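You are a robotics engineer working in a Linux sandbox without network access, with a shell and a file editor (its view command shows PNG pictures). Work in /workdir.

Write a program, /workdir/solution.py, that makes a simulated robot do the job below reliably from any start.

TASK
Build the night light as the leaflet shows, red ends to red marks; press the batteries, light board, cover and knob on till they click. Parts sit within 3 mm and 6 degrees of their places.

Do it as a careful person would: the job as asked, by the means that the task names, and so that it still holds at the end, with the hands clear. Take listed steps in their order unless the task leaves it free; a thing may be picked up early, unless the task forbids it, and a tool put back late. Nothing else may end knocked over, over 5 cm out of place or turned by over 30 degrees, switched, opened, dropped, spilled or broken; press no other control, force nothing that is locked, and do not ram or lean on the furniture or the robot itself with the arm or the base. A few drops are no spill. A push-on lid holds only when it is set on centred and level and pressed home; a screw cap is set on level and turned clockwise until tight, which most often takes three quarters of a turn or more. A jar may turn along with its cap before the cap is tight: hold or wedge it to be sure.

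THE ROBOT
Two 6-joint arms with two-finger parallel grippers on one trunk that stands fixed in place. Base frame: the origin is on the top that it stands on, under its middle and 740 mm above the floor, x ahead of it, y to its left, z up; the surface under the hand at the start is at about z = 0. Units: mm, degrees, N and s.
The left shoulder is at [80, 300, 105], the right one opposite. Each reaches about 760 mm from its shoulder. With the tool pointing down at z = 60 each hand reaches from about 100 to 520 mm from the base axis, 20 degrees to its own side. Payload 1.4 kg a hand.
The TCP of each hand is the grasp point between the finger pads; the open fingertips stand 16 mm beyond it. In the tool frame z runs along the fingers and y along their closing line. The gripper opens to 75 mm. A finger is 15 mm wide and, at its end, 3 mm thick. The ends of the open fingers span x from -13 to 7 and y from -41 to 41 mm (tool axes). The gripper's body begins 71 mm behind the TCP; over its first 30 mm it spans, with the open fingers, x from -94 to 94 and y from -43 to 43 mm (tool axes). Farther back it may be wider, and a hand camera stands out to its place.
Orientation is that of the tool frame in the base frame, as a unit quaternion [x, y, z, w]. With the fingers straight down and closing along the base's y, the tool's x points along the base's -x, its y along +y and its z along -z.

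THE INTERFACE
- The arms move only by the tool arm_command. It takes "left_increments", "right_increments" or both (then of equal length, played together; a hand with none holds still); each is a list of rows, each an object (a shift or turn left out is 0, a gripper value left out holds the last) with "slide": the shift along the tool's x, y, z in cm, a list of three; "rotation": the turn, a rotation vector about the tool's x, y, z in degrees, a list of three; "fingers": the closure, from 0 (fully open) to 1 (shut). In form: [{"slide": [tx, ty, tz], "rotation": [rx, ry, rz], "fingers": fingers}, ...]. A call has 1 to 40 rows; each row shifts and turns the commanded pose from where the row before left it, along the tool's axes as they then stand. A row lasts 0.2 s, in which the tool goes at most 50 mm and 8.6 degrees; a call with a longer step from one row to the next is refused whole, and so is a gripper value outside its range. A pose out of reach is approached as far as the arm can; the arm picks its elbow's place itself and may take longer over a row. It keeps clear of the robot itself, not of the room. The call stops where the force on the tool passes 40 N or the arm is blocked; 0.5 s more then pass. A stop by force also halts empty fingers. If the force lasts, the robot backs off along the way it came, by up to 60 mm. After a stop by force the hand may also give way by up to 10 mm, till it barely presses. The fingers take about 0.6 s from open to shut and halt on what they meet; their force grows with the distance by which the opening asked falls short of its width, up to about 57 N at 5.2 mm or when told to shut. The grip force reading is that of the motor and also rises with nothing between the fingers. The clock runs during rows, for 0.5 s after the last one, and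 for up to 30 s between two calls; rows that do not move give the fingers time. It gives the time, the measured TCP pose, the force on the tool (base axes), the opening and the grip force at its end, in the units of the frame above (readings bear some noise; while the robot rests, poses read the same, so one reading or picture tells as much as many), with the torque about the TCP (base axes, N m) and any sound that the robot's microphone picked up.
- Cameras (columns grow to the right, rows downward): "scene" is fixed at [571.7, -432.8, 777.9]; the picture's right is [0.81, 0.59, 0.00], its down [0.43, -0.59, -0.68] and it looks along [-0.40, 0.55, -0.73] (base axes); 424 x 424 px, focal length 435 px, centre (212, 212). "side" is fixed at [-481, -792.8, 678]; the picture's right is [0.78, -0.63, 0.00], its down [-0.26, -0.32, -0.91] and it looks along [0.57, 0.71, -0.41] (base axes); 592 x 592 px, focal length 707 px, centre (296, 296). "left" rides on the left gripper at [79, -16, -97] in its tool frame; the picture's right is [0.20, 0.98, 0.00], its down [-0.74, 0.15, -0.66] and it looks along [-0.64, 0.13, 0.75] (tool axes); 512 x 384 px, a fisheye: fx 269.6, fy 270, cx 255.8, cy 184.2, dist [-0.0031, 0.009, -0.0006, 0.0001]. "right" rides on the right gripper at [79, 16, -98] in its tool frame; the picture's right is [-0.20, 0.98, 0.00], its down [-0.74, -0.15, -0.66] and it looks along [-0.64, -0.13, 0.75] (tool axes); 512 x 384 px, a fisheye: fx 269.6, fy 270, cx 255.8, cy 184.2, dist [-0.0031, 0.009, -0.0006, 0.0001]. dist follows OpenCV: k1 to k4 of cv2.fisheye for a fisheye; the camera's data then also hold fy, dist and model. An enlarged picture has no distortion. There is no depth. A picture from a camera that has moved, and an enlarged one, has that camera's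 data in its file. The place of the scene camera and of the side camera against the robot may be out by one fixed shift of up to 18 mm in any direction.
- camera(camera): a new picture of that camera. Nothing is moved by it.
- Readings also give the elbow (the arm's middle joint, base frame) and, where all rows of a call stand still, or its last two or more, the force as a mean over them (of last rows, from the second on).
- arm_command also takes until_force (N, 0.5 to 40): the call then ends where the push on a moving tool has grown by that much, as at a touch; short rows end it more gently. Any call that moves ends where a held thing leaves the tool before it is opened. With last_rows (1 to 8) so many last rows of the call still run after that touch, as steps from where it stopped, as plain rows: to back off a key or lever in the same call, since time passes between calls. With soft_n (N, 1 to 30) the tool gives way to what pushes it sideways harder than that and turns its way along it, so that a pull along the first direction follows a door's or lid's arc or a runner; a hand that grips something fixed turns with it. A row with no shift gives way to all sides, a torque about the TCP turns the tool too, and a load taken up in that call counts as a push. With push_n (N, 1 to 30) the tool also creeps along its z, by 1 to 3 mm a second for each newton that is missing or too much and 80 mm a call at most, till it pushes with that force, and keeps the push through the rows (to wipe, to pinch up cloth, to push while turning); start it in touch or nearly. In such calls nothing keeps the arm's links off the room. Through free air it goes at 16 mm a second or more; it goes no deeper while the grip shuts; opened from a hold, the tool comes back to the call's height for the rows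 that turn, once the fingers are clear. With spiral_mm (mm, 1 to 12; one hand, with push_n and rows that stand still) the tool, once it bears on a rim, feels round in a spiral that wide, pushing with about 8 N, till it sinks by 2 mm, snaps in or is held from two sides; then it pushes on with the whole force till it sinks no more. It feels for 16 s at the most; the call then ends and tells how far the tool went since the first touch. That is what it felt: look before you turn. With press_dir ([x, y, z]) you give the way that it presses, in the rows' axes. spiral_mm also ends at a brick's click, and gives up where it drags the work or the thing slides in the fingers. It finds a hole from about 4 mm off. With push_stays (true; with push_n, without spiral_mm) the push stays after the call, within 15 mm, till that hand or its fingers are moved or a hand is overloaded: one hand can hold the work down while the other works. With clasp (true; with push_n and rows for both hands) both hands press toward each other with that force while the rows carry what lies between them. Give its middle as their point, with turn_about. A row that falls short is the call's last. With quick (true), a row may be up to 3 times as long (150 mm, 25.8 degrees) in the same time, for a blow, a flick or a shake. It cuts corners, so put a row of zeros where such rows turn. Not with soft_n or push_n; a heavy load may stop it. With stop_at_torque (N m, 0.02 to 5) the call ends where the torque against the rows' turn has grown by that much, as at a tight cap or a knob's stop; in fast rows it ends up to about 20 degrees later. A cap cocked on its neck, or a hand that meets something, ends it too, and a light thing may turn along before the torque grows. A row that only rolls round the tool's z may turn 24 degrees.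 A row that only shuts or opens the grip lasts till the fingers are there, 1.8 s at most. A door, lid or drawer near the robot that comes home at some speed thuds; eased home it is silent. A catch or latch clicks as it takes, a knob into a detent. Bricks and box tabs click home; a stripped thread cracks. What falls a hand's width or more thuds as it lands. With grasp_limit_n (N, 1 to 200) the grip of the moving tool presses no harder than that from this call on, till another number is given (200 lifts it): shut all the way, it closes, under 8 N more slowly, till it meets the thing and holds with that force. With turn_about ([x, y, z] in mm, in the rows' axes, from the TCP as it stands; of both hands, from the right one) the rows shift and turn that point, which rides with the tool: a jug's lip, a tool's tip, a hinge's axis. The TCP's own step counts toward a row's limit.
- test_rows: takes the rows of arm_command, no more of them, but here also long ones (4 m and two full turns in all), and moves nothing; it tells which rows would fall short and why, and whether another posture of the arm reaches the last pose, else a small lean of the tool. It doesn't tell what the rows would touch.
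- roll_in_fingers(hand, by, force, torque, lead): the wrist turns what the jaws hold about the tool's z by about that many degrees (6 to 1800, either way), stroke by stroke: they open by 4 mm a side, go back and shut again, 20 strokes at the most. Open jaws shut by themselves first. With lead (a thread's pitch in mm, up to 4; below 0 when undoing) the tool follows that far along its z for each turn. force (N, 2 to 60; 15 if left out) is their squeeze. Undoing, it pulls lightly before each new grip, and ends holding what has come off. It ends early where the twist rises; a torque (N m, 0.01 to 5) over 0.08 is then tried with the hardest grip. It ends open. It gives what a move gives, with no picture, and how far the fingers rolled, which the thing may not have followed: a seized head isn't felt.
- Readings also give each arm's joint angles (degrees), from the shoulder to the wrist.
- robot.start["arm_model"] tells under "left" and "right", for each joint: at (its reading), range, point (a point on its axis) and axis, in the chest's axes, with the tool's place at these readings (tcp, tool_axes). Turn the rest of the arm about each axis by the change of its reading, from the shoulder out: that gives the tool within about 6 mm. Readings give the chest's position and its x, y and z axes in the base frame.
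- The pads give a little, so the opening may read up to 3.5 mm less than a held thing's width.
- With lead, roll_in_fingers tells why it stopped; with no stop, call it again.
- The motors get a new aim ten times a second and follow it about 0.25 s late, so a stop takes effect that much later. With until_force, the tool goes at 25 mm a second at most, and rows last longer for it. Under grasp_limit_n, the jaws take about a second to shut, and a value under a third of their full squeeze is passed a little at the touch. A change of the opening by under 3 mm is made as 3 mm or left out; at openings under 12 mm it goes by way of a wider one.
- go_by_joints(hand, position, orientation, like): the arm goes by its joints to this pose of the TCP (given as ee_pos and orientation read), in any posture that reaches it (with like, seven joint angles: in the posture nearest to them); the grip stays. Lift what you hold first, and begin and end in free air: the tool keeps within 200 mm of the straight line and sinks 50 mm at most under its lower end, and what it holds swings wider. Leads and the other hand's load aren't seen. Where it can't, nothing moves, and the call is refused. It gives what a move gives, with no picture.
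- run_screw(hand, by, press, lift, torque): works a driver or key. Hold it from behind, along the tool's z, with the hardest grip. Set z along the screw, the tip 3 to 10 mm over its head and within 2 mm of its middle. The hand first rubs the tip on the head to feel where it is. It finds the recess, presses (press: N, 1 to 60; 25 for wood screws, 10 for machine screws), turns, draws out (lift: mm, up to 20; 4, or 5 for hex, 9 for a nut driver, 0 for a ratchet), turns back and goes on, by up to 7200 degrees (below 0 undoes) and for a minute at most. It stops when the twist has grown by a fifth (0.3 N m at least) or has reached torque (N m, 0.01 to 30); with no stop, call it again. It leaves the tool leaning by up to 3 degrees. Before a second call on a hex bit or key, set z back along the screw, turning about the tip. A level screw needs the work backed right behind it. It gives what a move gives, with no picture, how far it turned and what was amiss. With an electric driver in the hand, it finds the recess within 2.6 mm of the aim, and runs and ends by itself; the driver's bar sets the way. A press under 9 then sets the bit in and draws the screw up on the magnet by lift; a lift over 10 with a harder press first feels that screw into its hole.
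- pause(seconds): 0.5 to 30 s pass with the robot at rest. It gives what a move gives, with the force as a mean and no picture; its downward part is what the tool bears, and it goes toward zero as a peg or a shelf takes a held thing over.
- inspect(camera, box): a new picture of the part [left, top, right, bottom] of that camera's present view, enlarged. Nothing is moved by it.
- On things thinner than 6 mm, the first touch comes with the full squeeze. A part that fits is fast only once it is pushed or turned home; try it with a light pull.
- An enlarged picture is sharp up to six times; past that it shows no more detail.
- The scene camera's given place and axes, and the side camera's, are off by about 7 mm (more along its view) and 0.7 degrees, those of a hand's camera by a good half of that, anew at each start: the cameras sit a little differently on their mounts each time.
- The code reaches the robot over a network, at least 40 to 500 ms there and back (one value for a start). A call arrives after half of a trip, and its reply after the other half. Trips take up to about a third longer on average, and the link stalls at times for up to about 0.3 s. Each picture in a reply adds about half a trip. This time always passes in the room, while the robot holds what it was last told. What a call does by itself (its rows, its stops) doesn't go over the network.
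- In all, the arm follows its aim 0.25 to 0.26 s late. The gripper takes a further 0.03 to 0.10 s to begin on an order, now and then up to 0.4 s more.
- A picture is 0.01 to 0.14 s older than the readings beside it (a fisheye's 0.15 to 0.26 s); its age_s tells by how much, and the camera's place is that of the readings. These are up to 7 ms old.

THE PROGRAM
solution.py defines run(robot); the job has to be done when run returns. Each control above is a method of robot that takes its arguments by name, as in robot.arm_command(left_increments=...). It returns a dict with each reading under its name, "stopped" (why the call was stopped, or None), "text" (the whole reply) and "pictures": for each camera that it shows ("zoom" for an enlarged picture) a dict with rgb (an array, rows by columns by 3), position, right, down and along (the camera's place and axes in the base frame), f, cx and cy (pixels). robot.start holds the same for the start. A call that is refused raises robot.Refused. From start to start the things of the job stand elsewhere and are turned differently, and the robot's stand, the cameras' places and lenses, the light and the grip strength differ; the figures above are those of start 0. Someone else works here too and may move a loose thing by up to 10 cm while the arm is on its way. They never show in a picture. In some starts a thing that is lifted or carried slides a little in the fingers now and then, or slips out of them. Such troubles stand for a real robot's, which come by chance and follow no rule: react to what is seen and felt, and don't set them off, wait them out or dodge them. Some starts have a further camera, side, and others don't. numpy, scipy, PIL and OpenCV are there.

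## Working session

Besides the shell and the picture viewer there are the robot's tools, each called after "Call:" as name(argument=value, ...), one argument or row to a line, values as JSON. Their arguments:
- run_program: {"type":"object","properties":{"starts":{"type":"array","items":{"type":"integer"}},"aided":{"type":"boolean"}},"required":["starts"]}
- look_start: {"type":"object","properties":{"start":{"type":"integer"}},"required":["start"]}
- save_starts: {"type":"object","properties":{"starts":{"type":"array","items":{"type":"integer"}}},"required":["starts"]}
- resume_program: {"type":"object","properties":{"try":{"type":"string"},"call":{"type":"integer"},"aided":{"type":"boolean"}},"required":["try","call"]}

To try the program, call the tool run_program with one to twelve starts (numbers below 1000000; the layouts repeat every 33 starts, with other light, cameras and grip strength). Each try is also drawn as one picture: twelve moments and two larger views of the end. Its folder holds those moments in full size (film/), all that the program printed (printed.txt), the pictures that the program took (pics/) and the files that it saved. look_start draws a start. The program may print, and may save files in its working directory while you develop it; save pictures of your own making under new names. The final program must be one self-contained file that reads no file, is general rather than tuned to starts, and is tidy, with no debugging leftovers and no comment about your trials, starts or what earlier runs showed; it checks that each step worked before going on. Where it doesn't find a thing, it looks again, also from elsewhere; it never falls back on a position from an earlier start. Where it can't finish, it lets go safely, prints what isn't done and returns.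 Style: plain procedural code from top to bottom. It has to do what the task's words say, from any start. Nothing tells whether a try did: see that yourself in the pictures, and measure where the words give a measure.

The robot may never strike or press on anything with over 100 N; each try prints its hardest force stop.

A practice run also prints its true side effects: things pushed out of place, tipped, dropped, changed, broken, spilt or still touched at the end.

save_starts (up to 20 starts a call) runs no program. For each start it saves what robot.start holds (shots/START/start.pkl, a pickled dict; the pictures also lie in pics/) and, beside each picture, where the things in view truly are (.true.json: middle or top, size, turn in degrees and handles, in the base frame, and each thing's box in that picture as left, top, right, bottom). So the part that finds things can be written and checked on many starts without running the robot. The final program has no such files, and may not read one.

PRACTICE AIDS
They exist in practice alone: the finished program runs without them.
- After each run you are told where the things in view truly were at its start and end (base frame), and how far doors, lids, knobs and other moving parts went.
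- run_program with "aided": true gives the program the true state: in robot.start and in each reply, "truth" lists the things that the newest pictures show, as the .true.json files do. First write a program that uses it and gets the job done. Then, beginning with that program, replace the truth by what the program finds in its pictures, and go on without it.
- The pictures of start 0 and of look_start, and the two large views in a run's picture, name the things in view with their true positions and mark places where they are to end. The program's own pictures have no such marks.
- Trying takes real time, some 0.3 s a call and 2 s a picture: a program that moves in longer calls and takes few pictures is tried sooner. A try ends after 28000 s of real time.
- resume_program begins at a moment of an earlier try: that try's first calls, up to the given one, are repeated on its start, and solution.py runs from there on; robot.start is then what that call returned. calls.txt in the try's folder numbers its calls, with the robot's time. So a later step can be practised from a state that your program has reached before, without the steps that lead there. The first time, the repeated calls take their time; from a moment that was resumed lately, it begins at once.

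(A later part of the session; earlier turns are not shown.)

```bash
cd /workdir && cat lib/90_run.py
```

```text
# ---------------------------------------------------------------- the job

def begin(robot):
    """All that the program knows and keeps up to date."""
    job = {"robot": robot, "random": np.random.default_rng(0), "pressed": False, "clicked": False, "last seen": {}, "anchors": {},
           "fitted": dict(RACKED), "goals": dict(PLACES),
           "state": np.zeros(44 + 6 * len(MODELS)), "doubt": np.diag(np.r_[ARM_SPREAD, ARM_SPREAD, np.zeros(6 * len(MODELS))] ** 2),
           "arms": {hand: {"holds": None, "tried": [], "looked from": np.zeros(6)} for hand in SIDE}}
    take_readings(job, robot.start)
    for hand, arm in job["arms"].items():
        lens = prepare(robot.start["pictures"].get(hand) or robot.camera(camera=hand)["pictures"][hand])
        arm.update(aim=arm["q"], droop=np.zeros(6), lens=lens, tone=lens["tone"], mount=inv(arm["read"]) @ lens["camera"])
    job["known ground"] = np.array([T[:2, 3] for hand, arm in job["arms"].items()
                                    for T in (FOOT[hand], FOOT[hand] @ shift(-70, -30 * SIDE[hand]), arm["read"])])
    return job


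def raise_hand(job, hand):
    """Up and back, where nothing on the table can be met."""
    arm = job["arms"][hand]
    q = arm["q"]
    outward = turn(Z, q[0]) @ turn(Y, -15) @ turn(Z, -q[0])
    lifted = shift(z=70) @ pose(outward[:3, :3] @ arm["read"][:3, :3], arm["read"][:3, 3])
    if not (glide(job, hand, lifted, 20.0) and swing(job, hand, [np.r_[q[0], PARKED[hand][1:5], q[5]]])):
        raise Trouble("the " + hand + " arm is blocked")


def run(robot):
    job = begin(robot)
    try:
        for hand in SIDE:
            raise_hand(job, hand)
            if not find_mount(job, hand) and park(job, hand):
                find_mount(job, hand)
        survey(job)
        KEEP(job, 'surveyed')
        for name in PLACES:
            fit_part(job, name)
        for _ in range(3):
            amiss = panel_amiss(job)
            if amiss is None:
                break
            make_room(job, amiss)
            for name in PANELS:
                fit_part(job, name)
    except (Trouble, robot.Refused, ValueError) as trouble:
        print("Stopped:", trouble)
    for hand, arm in job["arms"].items():
        try:
            if arm["holds"]:
                let_go(job, hand)
            park(job, hand)
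        except (Setback, robot.Refused) as setback:
            print("While clearing up:", setback)
    left = [name for name in PLACES if anchor_of(job, name)[0] != anchor_of(job, "base")[0]]
    print("Not fitted: " + ", ".join(left) if left else "The night light is built.")
```

View /workdir/runs/070_start203/film.png

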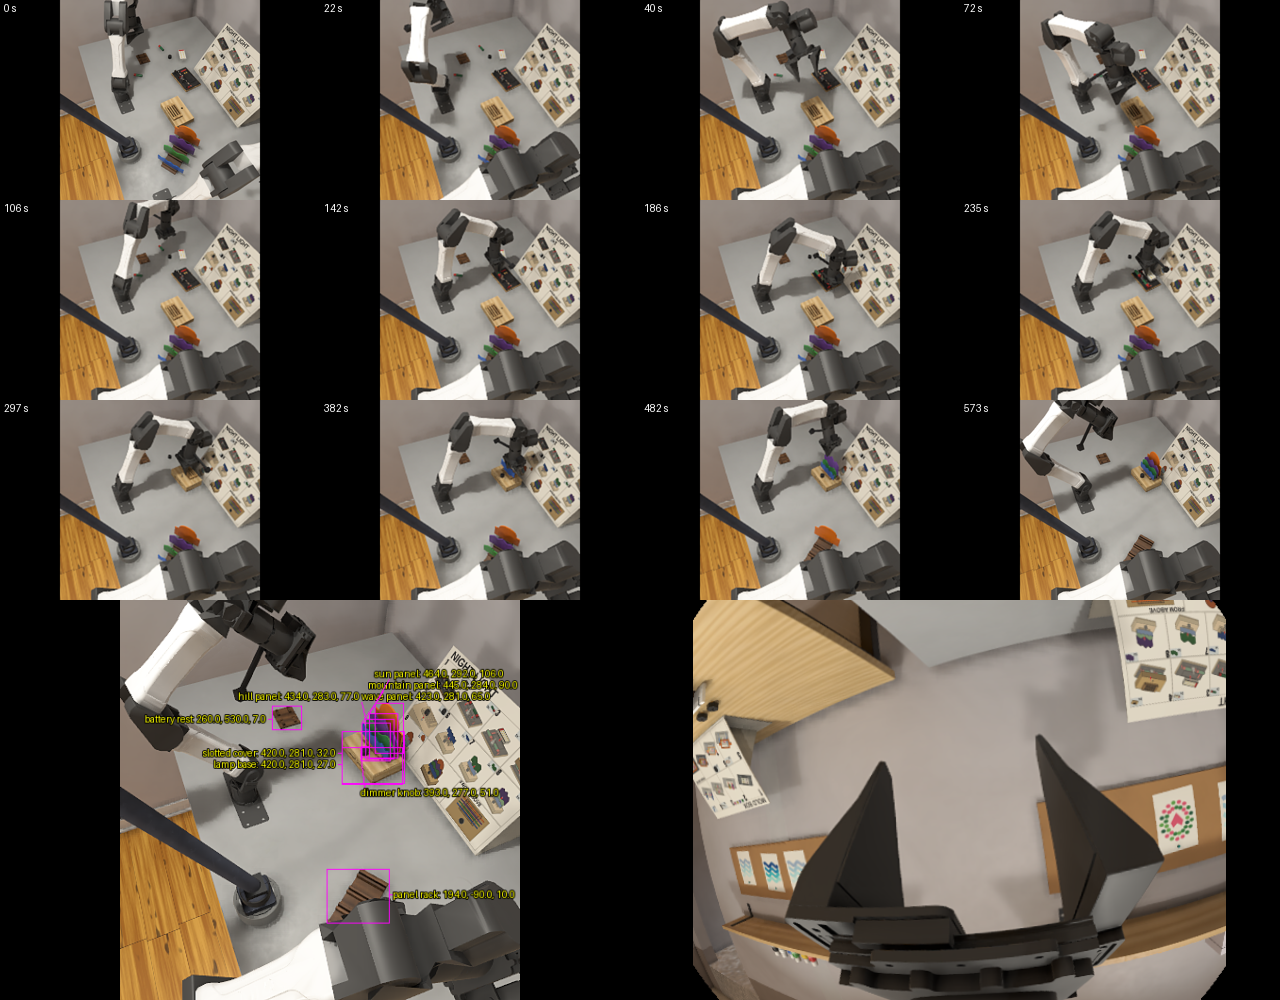

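```bash
cd /workdir && rm -f v/*.png; P=runs/070_start203/pics; ls $P/*.png | tail -24 | tr '\n' ' '; python3 mont.py v/a.png 4 400 $(ls $P/*.png | tail -16); cat lib/57_looking.py
```

```text
runs/070_start203/pics/264_zoom.png runs/070_start203/pics/273_zoom.png runs/070_start203/pics/276_zoom.png runs/070_start203/pics/281_zoom.png runs/070_start203/pics/284_zoom.png runs/070_start203/pics/286_zoom.png runs/070_start203/pics/287_zoom.png runs/070_start203/pics/290_zoom.png runs/070_start203/pics/301_zoom.png runs/070_start203/pics/303_zoom.png runs/070_start203/pics/309_zoom.png runs/070_start203/pics/311_zoom.png runs/070_start203/pics/313_zoom.png runs/070_start203/pics/314_zoom.png runs/070_start203/pics/316_zoom.png runs/070_start203/pics/329_zoom.png runs/070_start203/pics/331_zoom.png runs/070_start203/pics/332_zoom.png runs/070_start203/pics/333_zoom.png runs/070_start203/pics/334_zoom.png runs/070_start203/pics/335_zoom.png runs/070_start203/pics/336_zoom.png runs/070_start203/pics/338_zoom.png runs/070_start203/pics/340_zoom.png # ---------------------------------------------------------------- looking with a hand's camera

def zoom(job, hand, points, rim=10.0):
    """An enlarged picture that holds these points of the camera's frame, as far as they are in view."""
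    lens = job["arms"][hand]["lens"]
    uv = project(lens, points)
    low, high = np.clip(uv.min(0) - rim, 0, lens["size"]), np.clip(uv.max(0) + rim, 0, lens["size"])
    side = np.clip(max(high - low), 56, 300)
    corner = np.clip((low + high - side) / 2, 0, lens["size"] - side)
    reply = job["robot"].inspect(camera=hand, box=[int(v) for v in (*corner, *(corner + side))])
    pic = prepare(reply["pictures"]["zoom"], job["arms"][hand]["tone"])
    pic["hand"] = model_of(hand_solids(job["arms"][hand]["opening"])), inv(job["arms"][hand]["mount"])
    return pic


def in_sight(job, hand, pic, but):
    """The shapes that the hand's camera may show, in its frame, save the named ones."""
    arm, back = job["arms"][hand], inv(camera_pose(job, hand))
    things = {name: back @ T for name, T in thing_poses(job).items()}
    if arm["holds"]:
        things[arm["holds"]] = inv(arm["mount"]) @ arm["grip"]
    scene = [pic["hand"]]
    for name, T in things.items():
        uv = project(pic, apply(T, BULK[name]["points"]))
        if name not in but and T[2, 3] > 0 and (uv.max(0) > 0).all() and (uv.min(0) < pic["size"]).all():
            scene.append((MODELS[name], T))
    return scene


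def pixel_doubt(pic, model, T, doubt):
    """By how many pixels the outline may be off."""
    corners = box(*zip(model["points"].min(0), model["points"].max(0)))
    moves = apply(T @ nudge(np.linalg.cholesky(doubt).T), corners)
    return float(np.median(length(length(project(pic, moves) - project(pic, apply(T, corners))).T)))


def fit_near(pic, model, T, doubt, others):
    """Fit a shape that is expected at T."""
    off = pixel_doubt(pic, model, T, doubt)
    wide = doubt * 4 + spread(0.5, 0.3)
    fits = [fit_pose(pic, model, T, wide, others, reaches=(14, 10, 8, 5, 4, 3) if off > 3 else (8, 6, 4, 3))]
    if off > 6 or fits[0]["share"] < 0.7:
        start = match_colours(pic, model, T, others, min(3 * off + 10, 150))[1]
        fits.append(fit_pose(pic, model, start, wide, others, T, (18, 14, 10, 8, 5, 4, 3, 3)))
    return max(fits, key=lambda fit: fit["share"] * fit["count"] ** 0.3)


def allow_for_leans(job, name, pic, fit, others):
    """Better a middling fit of the rack: its panels may lean in their slots, which shows most in the tallest."""
    leans = {}
    for panel in reversed(PANELS):
        if anchor_of(job, panel)[0] == name == "rack" and 0.35 < fit["share"] < 0.8:
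            for lean in (-1, 1, -2, 2):
                model = whole(job, name, **{**leans, panel: lean})
                better = fit_pose(pic, model, fit["pose"], spread(3, 1), others, reaches=(14, 10, 8, 5, 4, 3))
                if better["share"] > fit["share"] + 0.02:
                    fit, leans[panel] = {**fit, **better}, lean
    return fit


def sighted(fit):
    """Whether enough of the outline was found."""
    return fit["share"] > 0.55 and fit["count"] >= 20


def shape_of(job, name):
    """What a thing is told by, and the names of all that this takes in. Panels throw shadows that look like the cover's slots."""
    if name == "rack":
        return whole(job, name), [part for part in MODELS if anchor_of(job, part)[0] == name]
    shaded = name == "cover" and any(anchor_of(job, panel)[0] == name for panel in PANELS)
    return PLAIN_COVER if shaded else MODELS[name], [name]


def observe(job, hand, name):
    """Look at a thing where it is expected and take in what is seen. Gives the fit if it was there, or close by."""
    renew_left_over(job, hand)
    T, slopes = predict(job, hand, name, job["state"])
    doubt = slopes @ job["doubt"] @ slopes.T + play_of(job, name)
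    model, parts = shape_of(job, name)
    pic = zoom(job, hand, apply(T, model["points"]), 8 + 2 * pixel_doubt(job["arms"][hand]["lens"], model, T, doubt))
    others = in_sight(job, hand, pic, parts)
    fit = allow_for_leans(job, name, pic, fit_near(pic, model, T, doubt, others), others)
    seen = sighted(fit) and believe(job, hand, name, fit, 30)
    if sighted(fit) and not seen and name in job["anchors"]:
        SAY(job, '  MOVED?', name, fit["oddness"])
        loosen(job, name, 15, 10)
        seen = believe(job, hand, name, fit)
    TRACE(job, "observe" if seen else "UNSEEN", model, pic, T, fit, others, name)
    return {**fit, "miss": gap(T, fit["pose"])} if seen else None


def between_pads(grip, meant):
    """The pose nearest to grip that a thing taken at the pose meant can have: it can only slide and turn on the pads."""
    return PAD @ nudge(gap(PAD, grip @ inv(meant) @ PAD) * (1, 0, 1, 0, 1, 0)) @ inv(PAD) @ meant


def fit_held(pic, name, grip, mount, others, down):
    """The pose of a thing in the fingers: about as before, unless it is clearly seen to have slid on the pads, most likely down.

    A panel shows edge-on, so its plane is taken from the pads."""
    slopes = gap(grip, PAD @ nudge(0.01 * np.eye(6)) @ inv(PAD) @ grip).T / 0.01
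    give, first = (0.15, 0.5) if name in PANELS else (0.8, 3.0)

    def fitted(start, mm, reach, lead):
        doubt = slopes @ spread((mm, give, mm), (1.3 * give, 0.65 * mm, 1.3 * give)) @ slopes.T
        fit = fit_pose(pic, MODELS[name], inv(mount) @ start, doubt, others, reaches=np.geomspace(reach, 3, 6))
        off_plane = abs(gap(PAD, mount @ fit["pose"] @ inv(grip) @ PAD)[Y]) / give
        return {**fit, "merit": lead + fit["share"] * (fit["count"] >= 15) - 0.045 * off_plane}

    fits = [fitted(grip, first, reach, 0.13) for reach in (4, 8, 13)]
    if max(fit["merit"] for fit in fits) < 0.95:
        slides = [shift(*down * mm) @ turn(Y, degrees) for mm in (-4, 3, 9) for degrees in (-5, 0, 5)]
        fits += [fitted(PAD @ slide @ inv(PAD) @ grip, 3.0, 13, 0) for slide in slides]
    return max(fits, key=lambda fit: fit["merit"])


def observe_held(job, hand):
    """See how a thing sits in the fingers."""
    arm = job["arms"][hand]
    name, grip = arm["holds"], between_pads(arm["grip"], arm["meant"])
    pic = zoom(job, hand, apply(inv(arm["mount"]) @ grip, MODELS[name]["points"]), 16)
    others = in_sight(job, hand, pic, [name])
    fit = fit_held(pic, name, grip, arm["mount"], others, -tool_pose(job, hand)[Z, :3] * (1, 0, 1))
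    TRACE(job, "held", MODELS[name], pic, inv(arm["mount"]) @ grip, fit, others, name)
    if fit["merit"] > 0.58:
        seen = arm["mount"] @ fit["pose"]
        arm["grip"] = between_pads(seen, arm["meant"]) if name in PANELS else seen


def find_mount(job, hand):
    """Find where the camera truly sits on the hand from the outline of the fingers at three openings."""
    arm = job["arms"][hand]
    T, doubt = inv(arm["mount"]), spread(4.5, 0.4)
    for opening in (45, 15, 75):
        set_fingers(job, hand, opening)
        pic = zoom(job, hand, apply(T, box((-20, 6), (-opening / 2 - 12, opening / 2 + 12), (-35, 16))), 18)
        model, _ = pic["hand"]
        body = [(model_of([(box((-94, 20), (-80, 80), (-92, -50)), "dark")]), T)]
        fit = fit_pose(pic, model, T, doubt, body, reaches=(40, 30, 20, 14, 8, 5, 4, 3))
        TRACE(job, "mount", model, pic, T, fit, body, "hand")
        if fit["share"] > 0.7:
            T, doubt = fit["pose"], fit["doubt"] + spread(0.1, 0.02)
    arm["mount"] = inv(T)
    return doubt[0, 0] < 1


def view_quality(job, hand, q, points, distance):
    """From 0 to 1: how well the hand's camera shows each point from each of the joint angles q."""
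    arm = job["arms"][hand]
    camera = true_frames(arm_errors(job, hand), q, hand)[-1] @ arm["mount"]
    local = apply(inv(camera), points)
    uv, far = project(arm["lens"], local), length(local)
    framed = ramp(uv[..., 1], 8, 30) * ramp(uv[..., 1], 165, 140) * ramp(np.abs(uv[..., 0] - 256), 235, 190)
    if arm["holds"]:
        grid = np.stack(np.meshgrid(*(np.arange(0, n, 8) for n in arm["lens"]["size"])), -1)
        met = cast_rays(BULK[arm["holds"]], inv(arm["mount"]) @ arm["grip"], rays(arm["lens"], grid).reshape(-1, 3))[1]
        framed *= sample((met < 0).reshape(grid.shape[:2]).astype(np.float32), uv / 8)
    steep = ramp((camera[:, 2, 3:] - points[:, 2]) / far, 0.35, 0.7)
    return framed * steep / (1 + ((far - distance) / distance) ** 2 * np.where(far > distance, 2.0, 4.0))


def unhidden(job, name, eyes):
    """The share of a thing's upper half that no other thing hides from each of these places."""
    points, own = apply(thing_pose(job, name), MODELS[name]["points"]), shape_of(job, name)[1]
    points = points[points[:, Z] > points[:, Z].mean()]
    others = [(BULK[other], T) for other, T in thing_poses(job).items() if other not in own]
    return np.mean([colours_along([(model, shift(*-point) @ T) for model, T in others], eyes - point)[0] > 1
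                    for point in points[::1 + len(points) // 12]], 0)


def choose_view(job, hand, points, weights, distance, favour=None):
    """Go where the hand's camera shows most of the weighted points. Gives how well it shows each, or None.

    favour(eyes) rates the places of the camera as such."""
    arm, random = job["arms"][hand], job["random"]
    count = 5000
    targets = points[random.choice(len(points), count, p=weights / weights.sum())]
    aims = random_turns(random, random.uniform(0, 55, count))
    cameras = shift(*targets.T) @ aims @ DOWN @ shift(z=-distance * random.uniform(0.7, 1.8, count)) @ turn(X, -21)
    q = np.vstack([true_joints(arm_errors(job, hand), cameras @ inv(arm["mount"]), hand),
                   random.uniform((-110, -55, 40, 20, -35, -100), (110, 45, 140, 84, 35, 100), (count, 6))])
    q = q[joint_room(q) > 4]
    score = view_quality(job, hand, q, targets[:150], distance).mean(1) / (1 + length((q - arm["q"]) * JOINT_TRAVEL) / 1500)
    if favour:
        score *= favour((true_frames(arm_errors(job, hand), q, hand)[-1] @ arm["mount"])[:, :3, 3])
    room, balls = surroundings(job, hand), arm_balls(job, hand)
    order, tries = np.argsort(-score)[:min(1500, np.count_nonzero(score))], 0
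    for some in np.split(order, range(100, len(order), 100)):
        for k in some[clearance(job, hand, q[some], balls, room) > 25][:2]:
            if travel(job, hand, q[k]):
                return view_quality(job, hand, q[k][None], points, distance)[0]
            tries += 1
        if tries > 4:
            break
    return None
```

View /workdir/v/a.png

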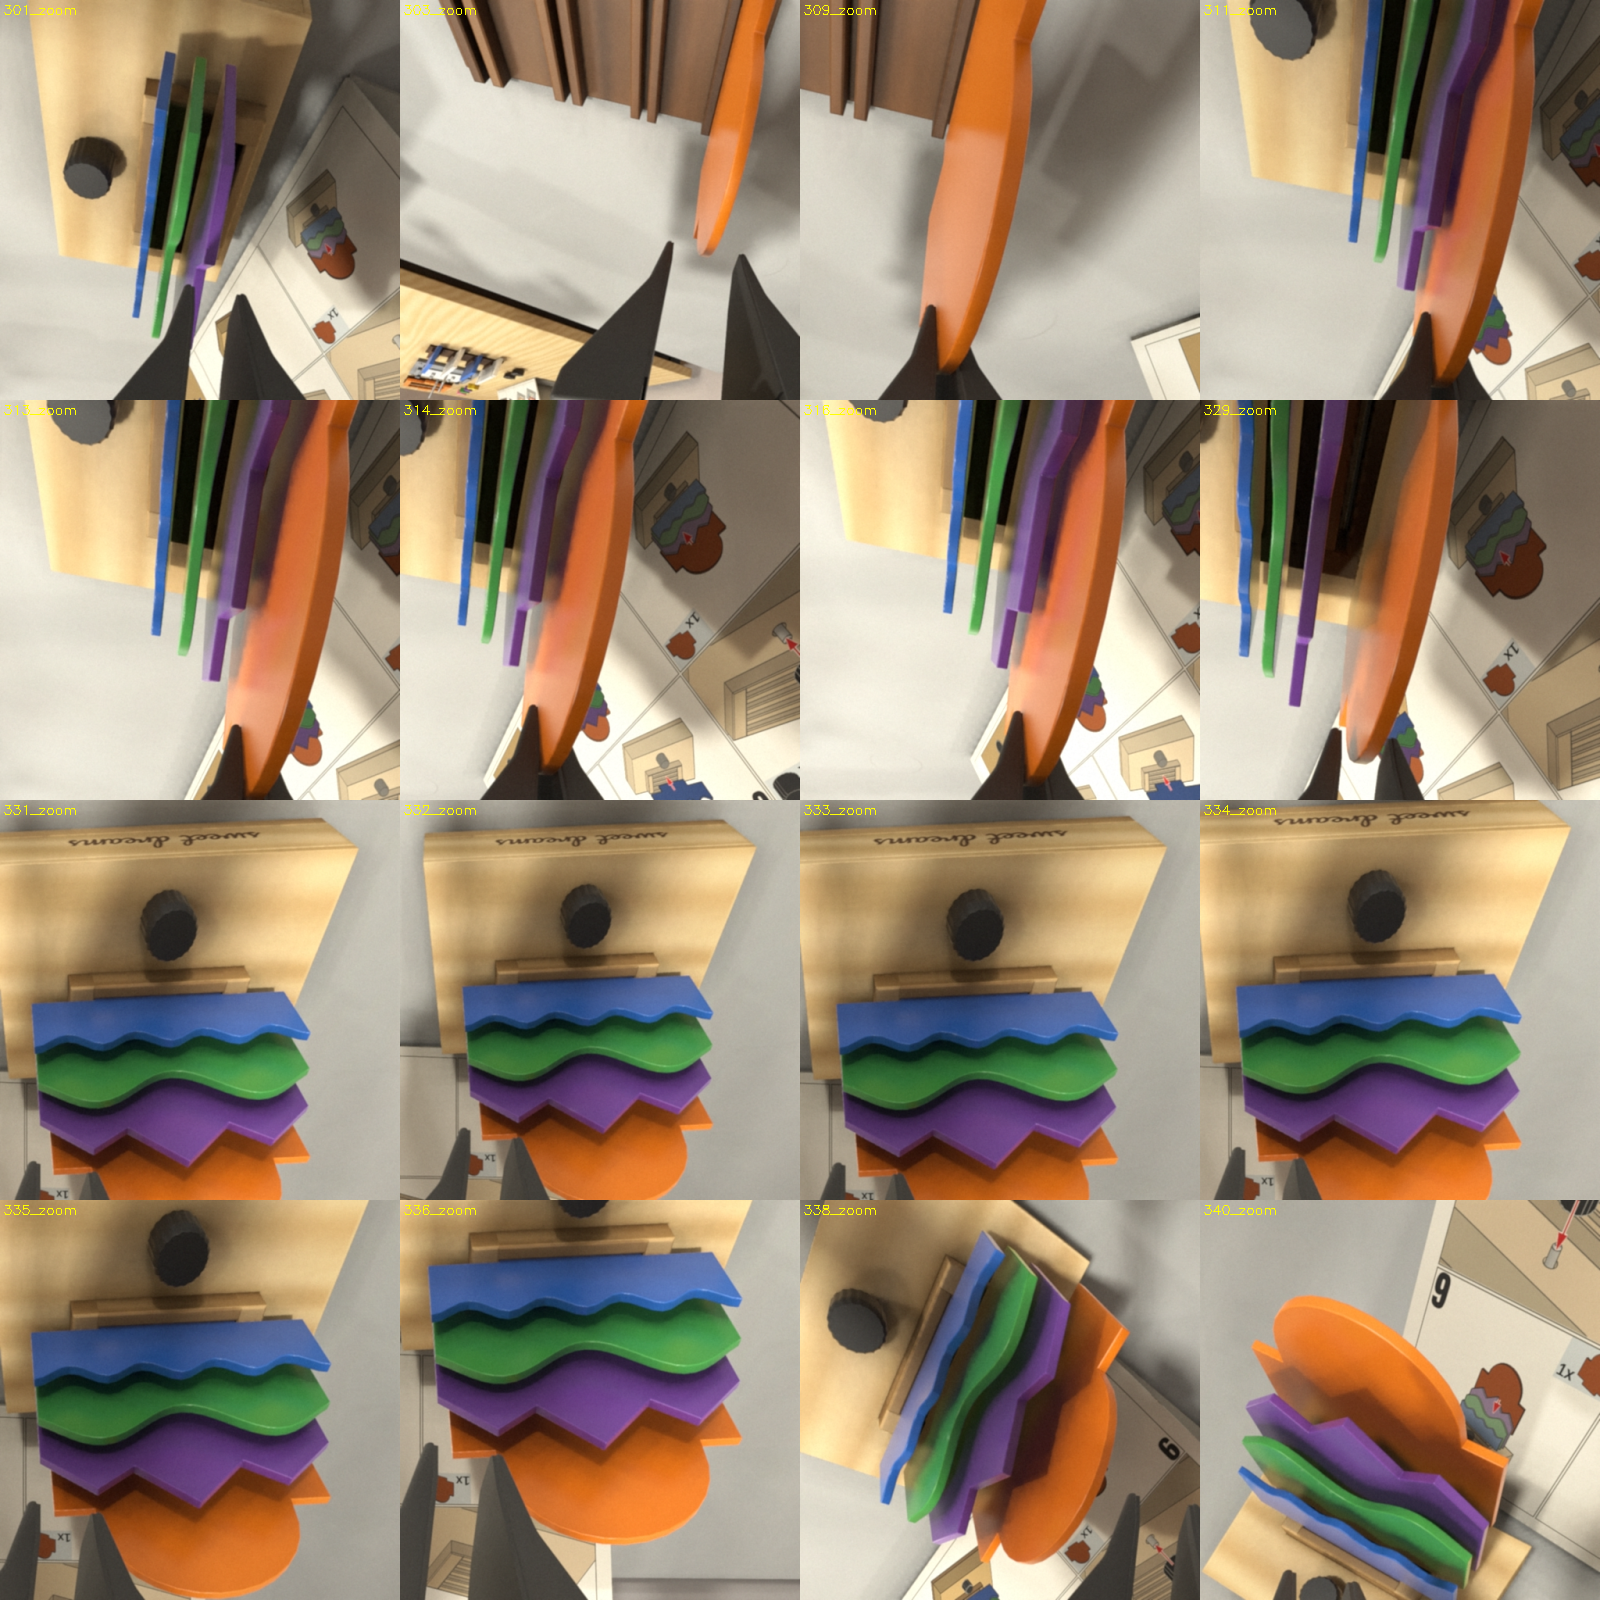

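```bash
cd /workdir && cat lib/40_belief.py && grep -n "PANELS\|panel" lib/20_models.py | head -40
```

```text
# ---------------------------------------------------------------- what is known: one Kalman filter for arms and things

ARM_PART = {hand: np.arange(22) + 22 * n for n, hand in enumerate(SIDE)}
THING_PART = {name: np.arange(6) + 44 + 6 * n for n, name in enumerate(MODELS)}


def arm_errors(job, hand):
    return job["state"][ARM_PART[hand]]


def tool_pose(job, hand):
    return true_frames(arm_errors(job, hand), job["arms"][hand]["q"], hand)[-1]


def camera_pose(job, hand):
    return tool_pose(job, hand) @ job["arms"][hand]["mount"]


def held_pose(job, hand):
    return tool_pose(job, hand) @ job["arms"][hand]["grip"]


def anchor_of(job, name):
    """The thing with a pose of its own that this one is or sits on, and its place there."""
    return job["fitted"].get(name, (name, np.eye(4)))


def thing_pose(job, name):
    anchor, place = anchor_of(job, name)
    return job["anchors"][anchor] @ nudge(job["state"][THING_PART[anchor]]) @ place


def thing_poses(job):
    """Poses of all the things that are known and in no hand."""
    carried = [name for name, (holder, _) in job["fitted"].items() if holder in job["anchors"]]
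    return {name: thing_pose(job, name) for name in (*job["anchors"], *carried)}


def expect(job, name, T, doubt):
    """Forget what was known of a thing, and take it to be about at T."""
    part = THING_PART[name]
    job["fitted"].pop(name, None)
    job["anchors"][name], job["state"][part] = T, 0
    job["doubt"][part], job["doubt"][:, part] = 0, 0
    job["doubt"][np.ix_(part, part)] = doubt


def forget(job, name):
    job["anchors"].pop(name, None)
    job["fitted"].pop(name, None)


def lose(job, name):
    """A thing is not where it was expected; it is to be sought from there."""
    job["last seen"][name] = thing_pose(job, name)[:3, 3]
    forget(job, name)


def whole(job, name, **leans):
    """The shape of a thing with all that sits on it. A panel may be given a lean."""
    parts = [(name, np.eye(4))] + [(part, place) for part, (holder, place) in job["fitted"].items() if holder == name]
    return model_of([(apply(place @ turn(X, leans.get(part, 0)), points), colour)
                     for part, place in parts for points, colour in SOLIDS[part]])


def place_of(job, name):
    holder, place = job["goals"][name]
    return thing_pose(job, holder) @ place


def at_place(job, name):
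    return anchor_of(job, name)[0] == anchor_of(job, job["goals"][name][0])[0]


def lies_at_place(job, name):
    """Whether a loose part is seen about where it belongs."""
    miss = gap(place_of(job, name), thing_pose(job, name))
    return length(miss[:3]) < 9 and (name == "knob" or length(miss[4:]) < 15)


def mark_fitted(job, name, holder, place):
    """A part sits on its holder. With the cover on, the lamp is known by the cover."""
    forget(job, name)
    job["fitted"][name] = holder, place
    loosen(job, holder, 0.5, 0.4)
    if name == "cover":
        T, down = thing_pose(job, "cover"), inv(place)
        inner = {part: ("cover", down @ spot) for part, (under, spot) in job["fitted"].items() if under == "base"}
        del job["anchors"]["base"]
        job["fitted"].update(inner, base=("cover", down))
        expect(job, "cover", T, spread((4, 4, 0.5), (0.3, 0.3, 2)))


def loosen(job, name, mm, degrees):
    """Allow for a thing having slid on the table."""
    anchor = anchor_of(job, name)[0]
    part, axes = THING_PART[anchor], np.kron(np.eye(2), thing_pose(job, anchor)[:3, :3])
    job["doubt"][np.ix_(part, part)] += axes.T @ spread((mm, mm, 0), (0, 0, 0 if name == "knob" else degrees)) @ axes


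def holds_out(job, hand):
    """Whether both hands are at work on a part that this one holds."""
    return job["arms"][hand]["holds"] in job["anchors"]


def predict(job, hand, name, state, q=None):
    """A thing's pose in the frame of a hand's camera, and how that depends on the state."""
    (anchor, place), arm = anchor_of(job, name), job["arms"][hand]
    part = np.r_[ARM_PART[hand], THING_PART[anchor]]
    states = state[part] + 0.01 * np.eye(29, 28, -1)
    cameras = true_frames(states[:, :22], np.tile(arm["q"] if q is None else q, (29, 1)), hand)[-1] @ arm["mount"]
    T = inv(cameras) @ job["anchors"][anchor] @ nudge(states[:, 22:]) @ place
    slopes = np.zeros((6, len(state)))
    slopes[:, part] = gap(T[0], T[1:]).T / 0.01
    return T[0], slopes


def play_of(job, name):
    """Covariance of a part's pose against the thing that it sits on."""
    if name not in job["fitted"]:
        return spread(0, 0)
    return spread((1, 0.5, 0.5), (2, 0.5, 0.7)) if name in PANELS else spread(0.6, 1)


def renew_left_over(job, hand):
    """The unexplained part of an arm's error holds only near where it was last seen."""
    arm, part = job["arms"][hand], ARM_PART[hand][LEFT_OVER]
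    keep = 0.8 * np.exp(-length((arm["q"] - arm["looked from"]) * JOINT_TRAVEL) / 200)
    arm["looked from"] = arm["q"]
    job["state"][part] *= keep
    job["doubt"][part] *= keep
    job["doubt"][:, part] *= keep
    job["doubt"][part, part] += (1 - keep ** 2) * ARM_SPREAD[LEFT_OVER] ** 2


def believe(job, hand, name, fit, limit=80):
    """Take in a thing's fitted pose, unless it is too unlike what was expected."""
    state, doubt = job["state"], job["doubt"]
    size, eye = np.ptp(MODELS[name]["points"], axis=0).max(), inv(fit["pose"])[:3, 3]
    depth = np.r_[eye, 0, 0, 0] * (0.3 + length(eye) / 500) / size
    noise = fit["noise"] + np.outer(depth, depth) + spread(0.15 + length(eye) / 2000, 0.05 + (10 + length(eye) / 10) / size)
    noise += play_of(job, name)
    for _ in range(3):
        T, slopes = predict(job, hand, name, state)
        surprise = gap(T, fit["pose"]) + fit["step"] + slopes @ (state - job["state"])
        weight = inv(slopes @ doubt @ slopes.T + noise)
        oddness = surprise @ weight @ surprise
        if oddness > 16:
            weight = inv(slopes @ doubt @ slopes.T + noise * oddness / 16)
        gain = doubt @ slopes.T @ weight
        state = job["state"] + gain @ surprise
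    fit["oddness"] = oddness
    if oddness > limit:
        return False
    doubt = doubt - gain @ slopes @ doubt
    job["state"], job["doubt"] = state, (doubt + doubt.T) / 2
    return True


53:PANELS = {"wave": "blue", "hill": "green", "mountain": "purple", "sun": "orange"}
98:def panel_top(name, x):
99:    """Height of a panel's upper edge over the foot of its tab."""
114:def panel_solids(name):
120:        pieces = [slab([(a, TAB), (b, TAB), (a, panel_top(name, a)), (b, panel_top(name, b))]) for a, b in zip(x, x[1:])]
121:    return [(piece, PANELS[name]) for piece in [box((-30, 30), (-2, 2), (0, TAB))] + pieces]
150:          **{name: panel_solids(name) for name in PANELS}}
172:          **{name: ("cover", shift(0, y, 30)) for name, y in zip(PANELS, SLOT_Y)}}
173:RACKED = {name: ("rack", shift(0, y, 6)) for name, y in zip(PANELS, RACK_Y)}
```

```bash
cd /workdir && cat lib.py && cat lib/30_vision.py | sed -n 1,260p | grep -n "^def \|^    \"\"\"" && cat runs/070_start203/pics/316_zoom.json && grep -n "def look_at" -A28 lib/58_search.py && sed -n 95,180p lib/20_models.py
```

```text
import json, glob, pickle, os, sys, time
for _f in sorted(glob.glob('/workdir/lib/*.py')): exec(compile(open(_f).read(), _f, 'exec'))
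from mont import mont
np.set_printoptions(precision=2, suppress=True, linewidth=220)
TRUE = {'lamp base': 'base', 'slotted cover': 'cover', 'panel rack': 'rack', 'light board': 'board', 'battery': 'first battery', 'battery2': 'second battery', 'dimmer knob': 'knob', 'battery rest': 'rest', 'leaflet': 'leaflet', **{p + ' panel': p for p in PANELS}}
def true_pose(t):
    return shift(*t['centre'][:2], t['foot_top_z'][0] + (7.1 if t['name'] == 'battery' else 0)) @ turn(Z, t['yaw'])
def layout(s):
    th = {}
    for f in sorted(glob.glob(f'/workdir/shots/{s % 33}/pics/*.true.json')):
        for t in json.load(open(f))['things']:
            k = t['name']
            if k == 'battery' and 'battery' in th and np.hypot(*(np.array(th['battery']['centre']) - t['centre'])[:2]) > 10: k = 'battery2'
            th[k] = t
    return {TRUE[k]: true_pose(t) for k, t in th.items()}
def SAY(job, *a, only=True): print(*a) if only else None
def TRACE(*a): pass
def KEEP(*a): pass
def load_job(run, tag):
    L = pickle.load(open(f'/workdir/runs/{run}/log.pkl', 'rb'))
    key = [k for k in L['jobs'] if tag == k[0] or tag == k[1]][0]
    job = {'goals': dict(PLACES), **pickle.loads(L['jobs'][key])}
    for arm in job['arms'].values(): arm.setdefault('tried', [])
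    return job, L
_LOGS = {}
def load_trace(run, n):
    """the trace n of a run with its picture"""
    if run not in _LOGS: _LOGS[run] = pickle.load(open(f'/workdir/runs/{run}/log.pkl', 'rb'))
    L = _LOGS[run]
    t = [t for t in L['traces'] if t['n'] == n][0]
    k = sum(e[0] == 'inspect' for e in L['log'][:t['call'] + 1])
    f = sorted(glob.glob(f'/workdir/runs/{run}/pics/*_zoom.png'), key=lambda f: int(os.path.basename(f).split('_')[0]))[k - 1]
    hand = L['log'][t['call']][1]['camera']
    p = dict(L['log'][t['call']][2]['pictures']['zoom'], rgb=cv2.imread(f)[..., ::-1])
    pic = prepare(p, t['tone'])
    pic['hand'] = model_of(hand_solids(t['opening'][hand])), inv(t['mount'][hand])
    others = [pic['hand'] if k == 'hand' else (MODELS[k], P) for k, P in t['others']]
    return t, pic, others, hand
def overlay(pic, model, poses, others):
    im = cv2.cvtColor(np.ascontiguousarray(pic['rgb']), cv2.COLOR_RGB2BGR)
    for T, c in poses:
        s = outline_samples(pic, model, T, others, 6.0)
        for u, v in project(pic, apply(T, s['P'])): cv2.circle(im, (int(round(u * 8)), int(round(v * 8))), 6, c, -1, cv2.LINE_AA, 3)
    return im
3:def log_colour(rgb):
8:def table_tone(rgb):
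9:    """Tone of the grey table: the commonest near-neutral colour among the brighter pixels."""
21:def prepare(picture, usual=None):
22:    """A picture with its colours put relative to the table's; usual is the tone that this camera mostly shows."""
37:def project(pic, P):
38:    """Pixel of points given in the camera's frame."""
49:def rays(pic, uv):
50:    """Unit directions of pixels in the camera's frame."""
62:def inside(pic, uv, border=0.0):
66:def sample(image, uv):
71:def likeness(feature, colour):
72:    """From 0 to 1: how much these pixels look like the colour with this number."""
90:def colour_map(pic, colour, blur):
99:def cast_rays(model, T, directions):
100:    """Distance to the model at pose T (camera frame) along each ray, and the solid that is met (-1: none)."""
113:def colours_along(scene, directions):
114:    """Distance, model number and colour that each ray meets first in a list of (model, pose)."""
124:def outline_samples(pic, model, T, others, spacing=7.0):
125:    """Points on the visible edges where the model's colour changes, with both colours and the edge's normal."""
153:def find_edges(pic, samples, uv, reach):
154:    """Offset along each sample's normal to the best edge between its two colours, and how sure that is."""
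191:def edge_slopes(pic, T, P, normal):
192:    """Pixels of the points, and how they move along their normals with each part of a nudge."""
199:def fit_pose(pic, model, T, doubt, others=(), prior=None, reaches=(12, 12, 8, 5, 4, 3)):
200:    """Refine the model's pose T in the camera's frame by its edges. doubt is the covariance of the prior pose.
226:def match_colours(pic, model, T, others, reach):
227:    """Slide the model's coloured patches over the picture by up to reach pixels: best score and moved pose."""
{"position": [414.5, 376.7, 227.2], "right": [0.9416, 0.3353, -0.0335], "down": [0.1563, -0.3464, 0.925], "along": [0.2986, -0.8761, -0.3786], "f": 568.6, "cx": 271.4, "cy": 492.8, "age_s": 0.21}284:def look_at(job, hand, name, distance=230):
285-    """Go to another place from which the hand's camera shows a known thing, and observe it."""
286-    points, eye = MODELS[name]["points"], camera_pose(job, hand)[:3, 3]
287-    corners = apply(thing_pose(job, name), box(*zip(points.min(0), points.max(0))))
288-
289-    def favour(eyes):
290-        return ramp(length(eyes - eye), 40, 140) * (0.02 + unhidden(job, name, eyes) ** 2)
291-
292-    if choose_view(job, hand, corners, np.ones(8), distance, favour) is None:
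293-        return False
294-    if name == "leaflet":
295-        renew_left_over(job, hand)
296-        return see_leaflet(job, hand, overview(job, hand))
297-    return observe(job, hand, name)
298-
299-
300-def nearer_hand(T):
301-    return "left" if T[1, 3] > 0 else "right"
302-
303-
304-def survey(job):
305-    """Find all the things on the table."""
306-    find_leaflet(job)
307-    if not search(job, ["leaflet"]):
308-        raise Trouble("the leaflet was not found")
309-    search(job, [name for name in MARKS if name != "rest"])
310-    search(job, ["rest"], looks=4)
311-    any(look_at(job, nearer_hand(thing_pose(job, "leaflet")), "leaflet", 450) for _ in range(3))
312-
    return [(np.vstack([drum(0, 0, (0, 15), 10.9), drum(0, 0, (17,), 9.4)]), "dark")]


def panel_top(name, x):
    """Height of a panel's upper edge over the foot of its tab."""
    x = np.abs(x)
    if name == "wave":
        return 45 + 4 * np.cos(2 * np.pi * x / 30)
    if name == "hill":
        return 64 - 9 * np.cos(2 * np.pi * x / 70)
    if name == "mountain":
        return np.interp(x, (0, 22, 38, 60), (100, 78, 90, 70))
    return np.where(x <= 42, 86 + np.sqrt(np.maximum(42 ** 2 - x ** 2, 0)), 80)


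def slab(outline):
    return np.array([(x, y, z) for x, z in outline for y in (-2, 2)], float)


def panel_solids(name):
    if name == "sun":
        arc = np.linspace(0, np.pi, 19)
        pieces = [box((-60, 60), (-2, 2), (TAB, 80)), slab([(42, 70), *zip(42 * np.cos(arc), 86 + 42 * np.sin(arc)), (-42, 70)])]
    else:
        x = {"wave": np.linspace(-60, 60, 25), "hill": np.linspace(-60, 60, 19), "mountain": (-60, -38, -22, 0, 22, 38, 60)}[name]
        pieces = [slab([(a, TAB), (b, TAB), (a, panel_top(name, a)), (b, panel_top(name, b))]) for a, b in zip(x, x[1:])]
    return [(piece, PANELS[name]) for piece in [box((-30, 30), (-2, 2), (0, TAB))] + pieces]


def rack_solids():
    walls = [(box((-35, 35), (y + 2.5 * side, y + 8.5 * side), (6, 19)), "brown") for y in RACK_Y for side in (-1, 1)]
    return [(box((-35, 35), (-87, 87), (0, 6)), "brown")] + walls


def rest_solids():
    return [(box((-32, 32), (-40, 40), (0, 3)), "brown")]


def leaflet_solids():
    return [(apply(SHEET, box((-210, 210), (0, 297), (-3, 0))), "paper")]


def hand_solids(opening):
    """The fingers and the gripper's body in the tool's frame."""
    sections = ((15.5, -4.7, 6.1, 0.1, 2.95), (2, -16.6, 6.15, 0, 5.25), (-13, -30.35, 6.55, 0.9, 7.9),
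                (-46, -60.3, 6.2, 2.9, 22.05), (-58, -76.3, 6.2, 3.9, 26.5))
    solids = [(box((-94, 8), (-70, 70), (-92, -58)), "dark")]
    for side in (-1, 1):
        rings = [box((x0, x1), (side * (opening / 2 + y0), side * (opening / 2 + y1)), (z,)) for z, x0, x1, y0, y1 in sections]
        solids += [(np.vstack(pair), "dark") for pair in zip(rings, rings[1:])]
    return solids


SOLIDS = {"leaflet": leaflet_solids(), "base": base_solids(), "cover": cover_solids(), "rack": rack_solids(), "rest": rest_solids(),
          "board": board_solids(), **{name: battery_solids() for name in BATTERIES}, "knob": knob_solids(),
          **{name: panel_solids(name) for name in PANELS}}
MODELS = {name: model_of(solids) for name, solids in SOLIDS.items()}
PLAIN_COVER = model_of(SOLIDS["cover"][:-len(SLOT_Y)])

# Plainer shapes, to keep clear of.
BULK = {name: model_of([(points, "dark") for points in solids]) for name, solids in {
    "base": [box((-75, 75), (-50, 50), (0, 16)), box((-45, 45), (-3, 41), (0, 19)), box((-7, 7), (-35, -21), (0, 31)),
             box((-3, 3), (-31, -25), (0, 53))]
            + [box((x + 18 * a, x + 29 * a), (-38, -18), (0, 31)) for x in (-40, 40) for a in (-1, 1)],
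    "cover": [box((-75, 75), (-50, 50), (0, 32)), box((-42, 42), (-5.7, 43.7), (0, 44))],
    "rack": [box((-35, 35), (-87, 87), (0, 6))] + [box((-35, 35), (y - 8.5, y + 8.5), (0, 19)) for y in RACK_Y],
    "board": [box((-40, 40), (-18, 18), (0, 14.3))],
    **{name: [drum(0, 0, (-25, 25), 7.3, 12)[:, [2, 0, 1]]] for name in BATTERIES}, "knob": [drum(0, 0, (0, 17), 11.2, 12)],
    "rest": [box((-32, 32), (-40, 40), (0, 3))] + [box((8 * a, 24 * a), (-32, 32), (0, 13)) for a in (-1, 1)],
    "leaflet": [np.vstack([box((-218, 218), (-105, 105), (0,)), box((-218, 218), (32, 55), (272,))])],
    "wave": [box((-60, 60), (-2, 2), (0, 49))], "hill": [box((-60, 60), (-2, 2), (0, 73))],
    "mountain": [slab([(-60, 0), (60, 0), (60, 70), (38, 90), (0, 100), (-38, 90), (-60, 70)])],
    "sun": [box((-60, 60), (-2, 2), (0, 80)), drum(0, 86, (-2, 2), 43, 12)[:, [0, 2, 1]]]}.items()}

# In the order of the leaflet: what each part goes onto, and its place there.
PLACES = {"first battery": ("base", shift(-40.1, -28, 27.5)), "second battery": ("base", shift(40.1, -28, 27.5)),
          "board": ("base", shift(0, 19, 16)), "cover": ("base", shift(0, 0, 10)), "knob": ("cover", shift(0, -28, 33)),
          **{name: ("cover", shift(0, y, 30)) for name, y in zip(PANELS, SLOT_Y)}}
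RACKED = {name: ("rack", shift(0, y, 6)) for name, y in zip(PANELS, RACK_Y)}
```

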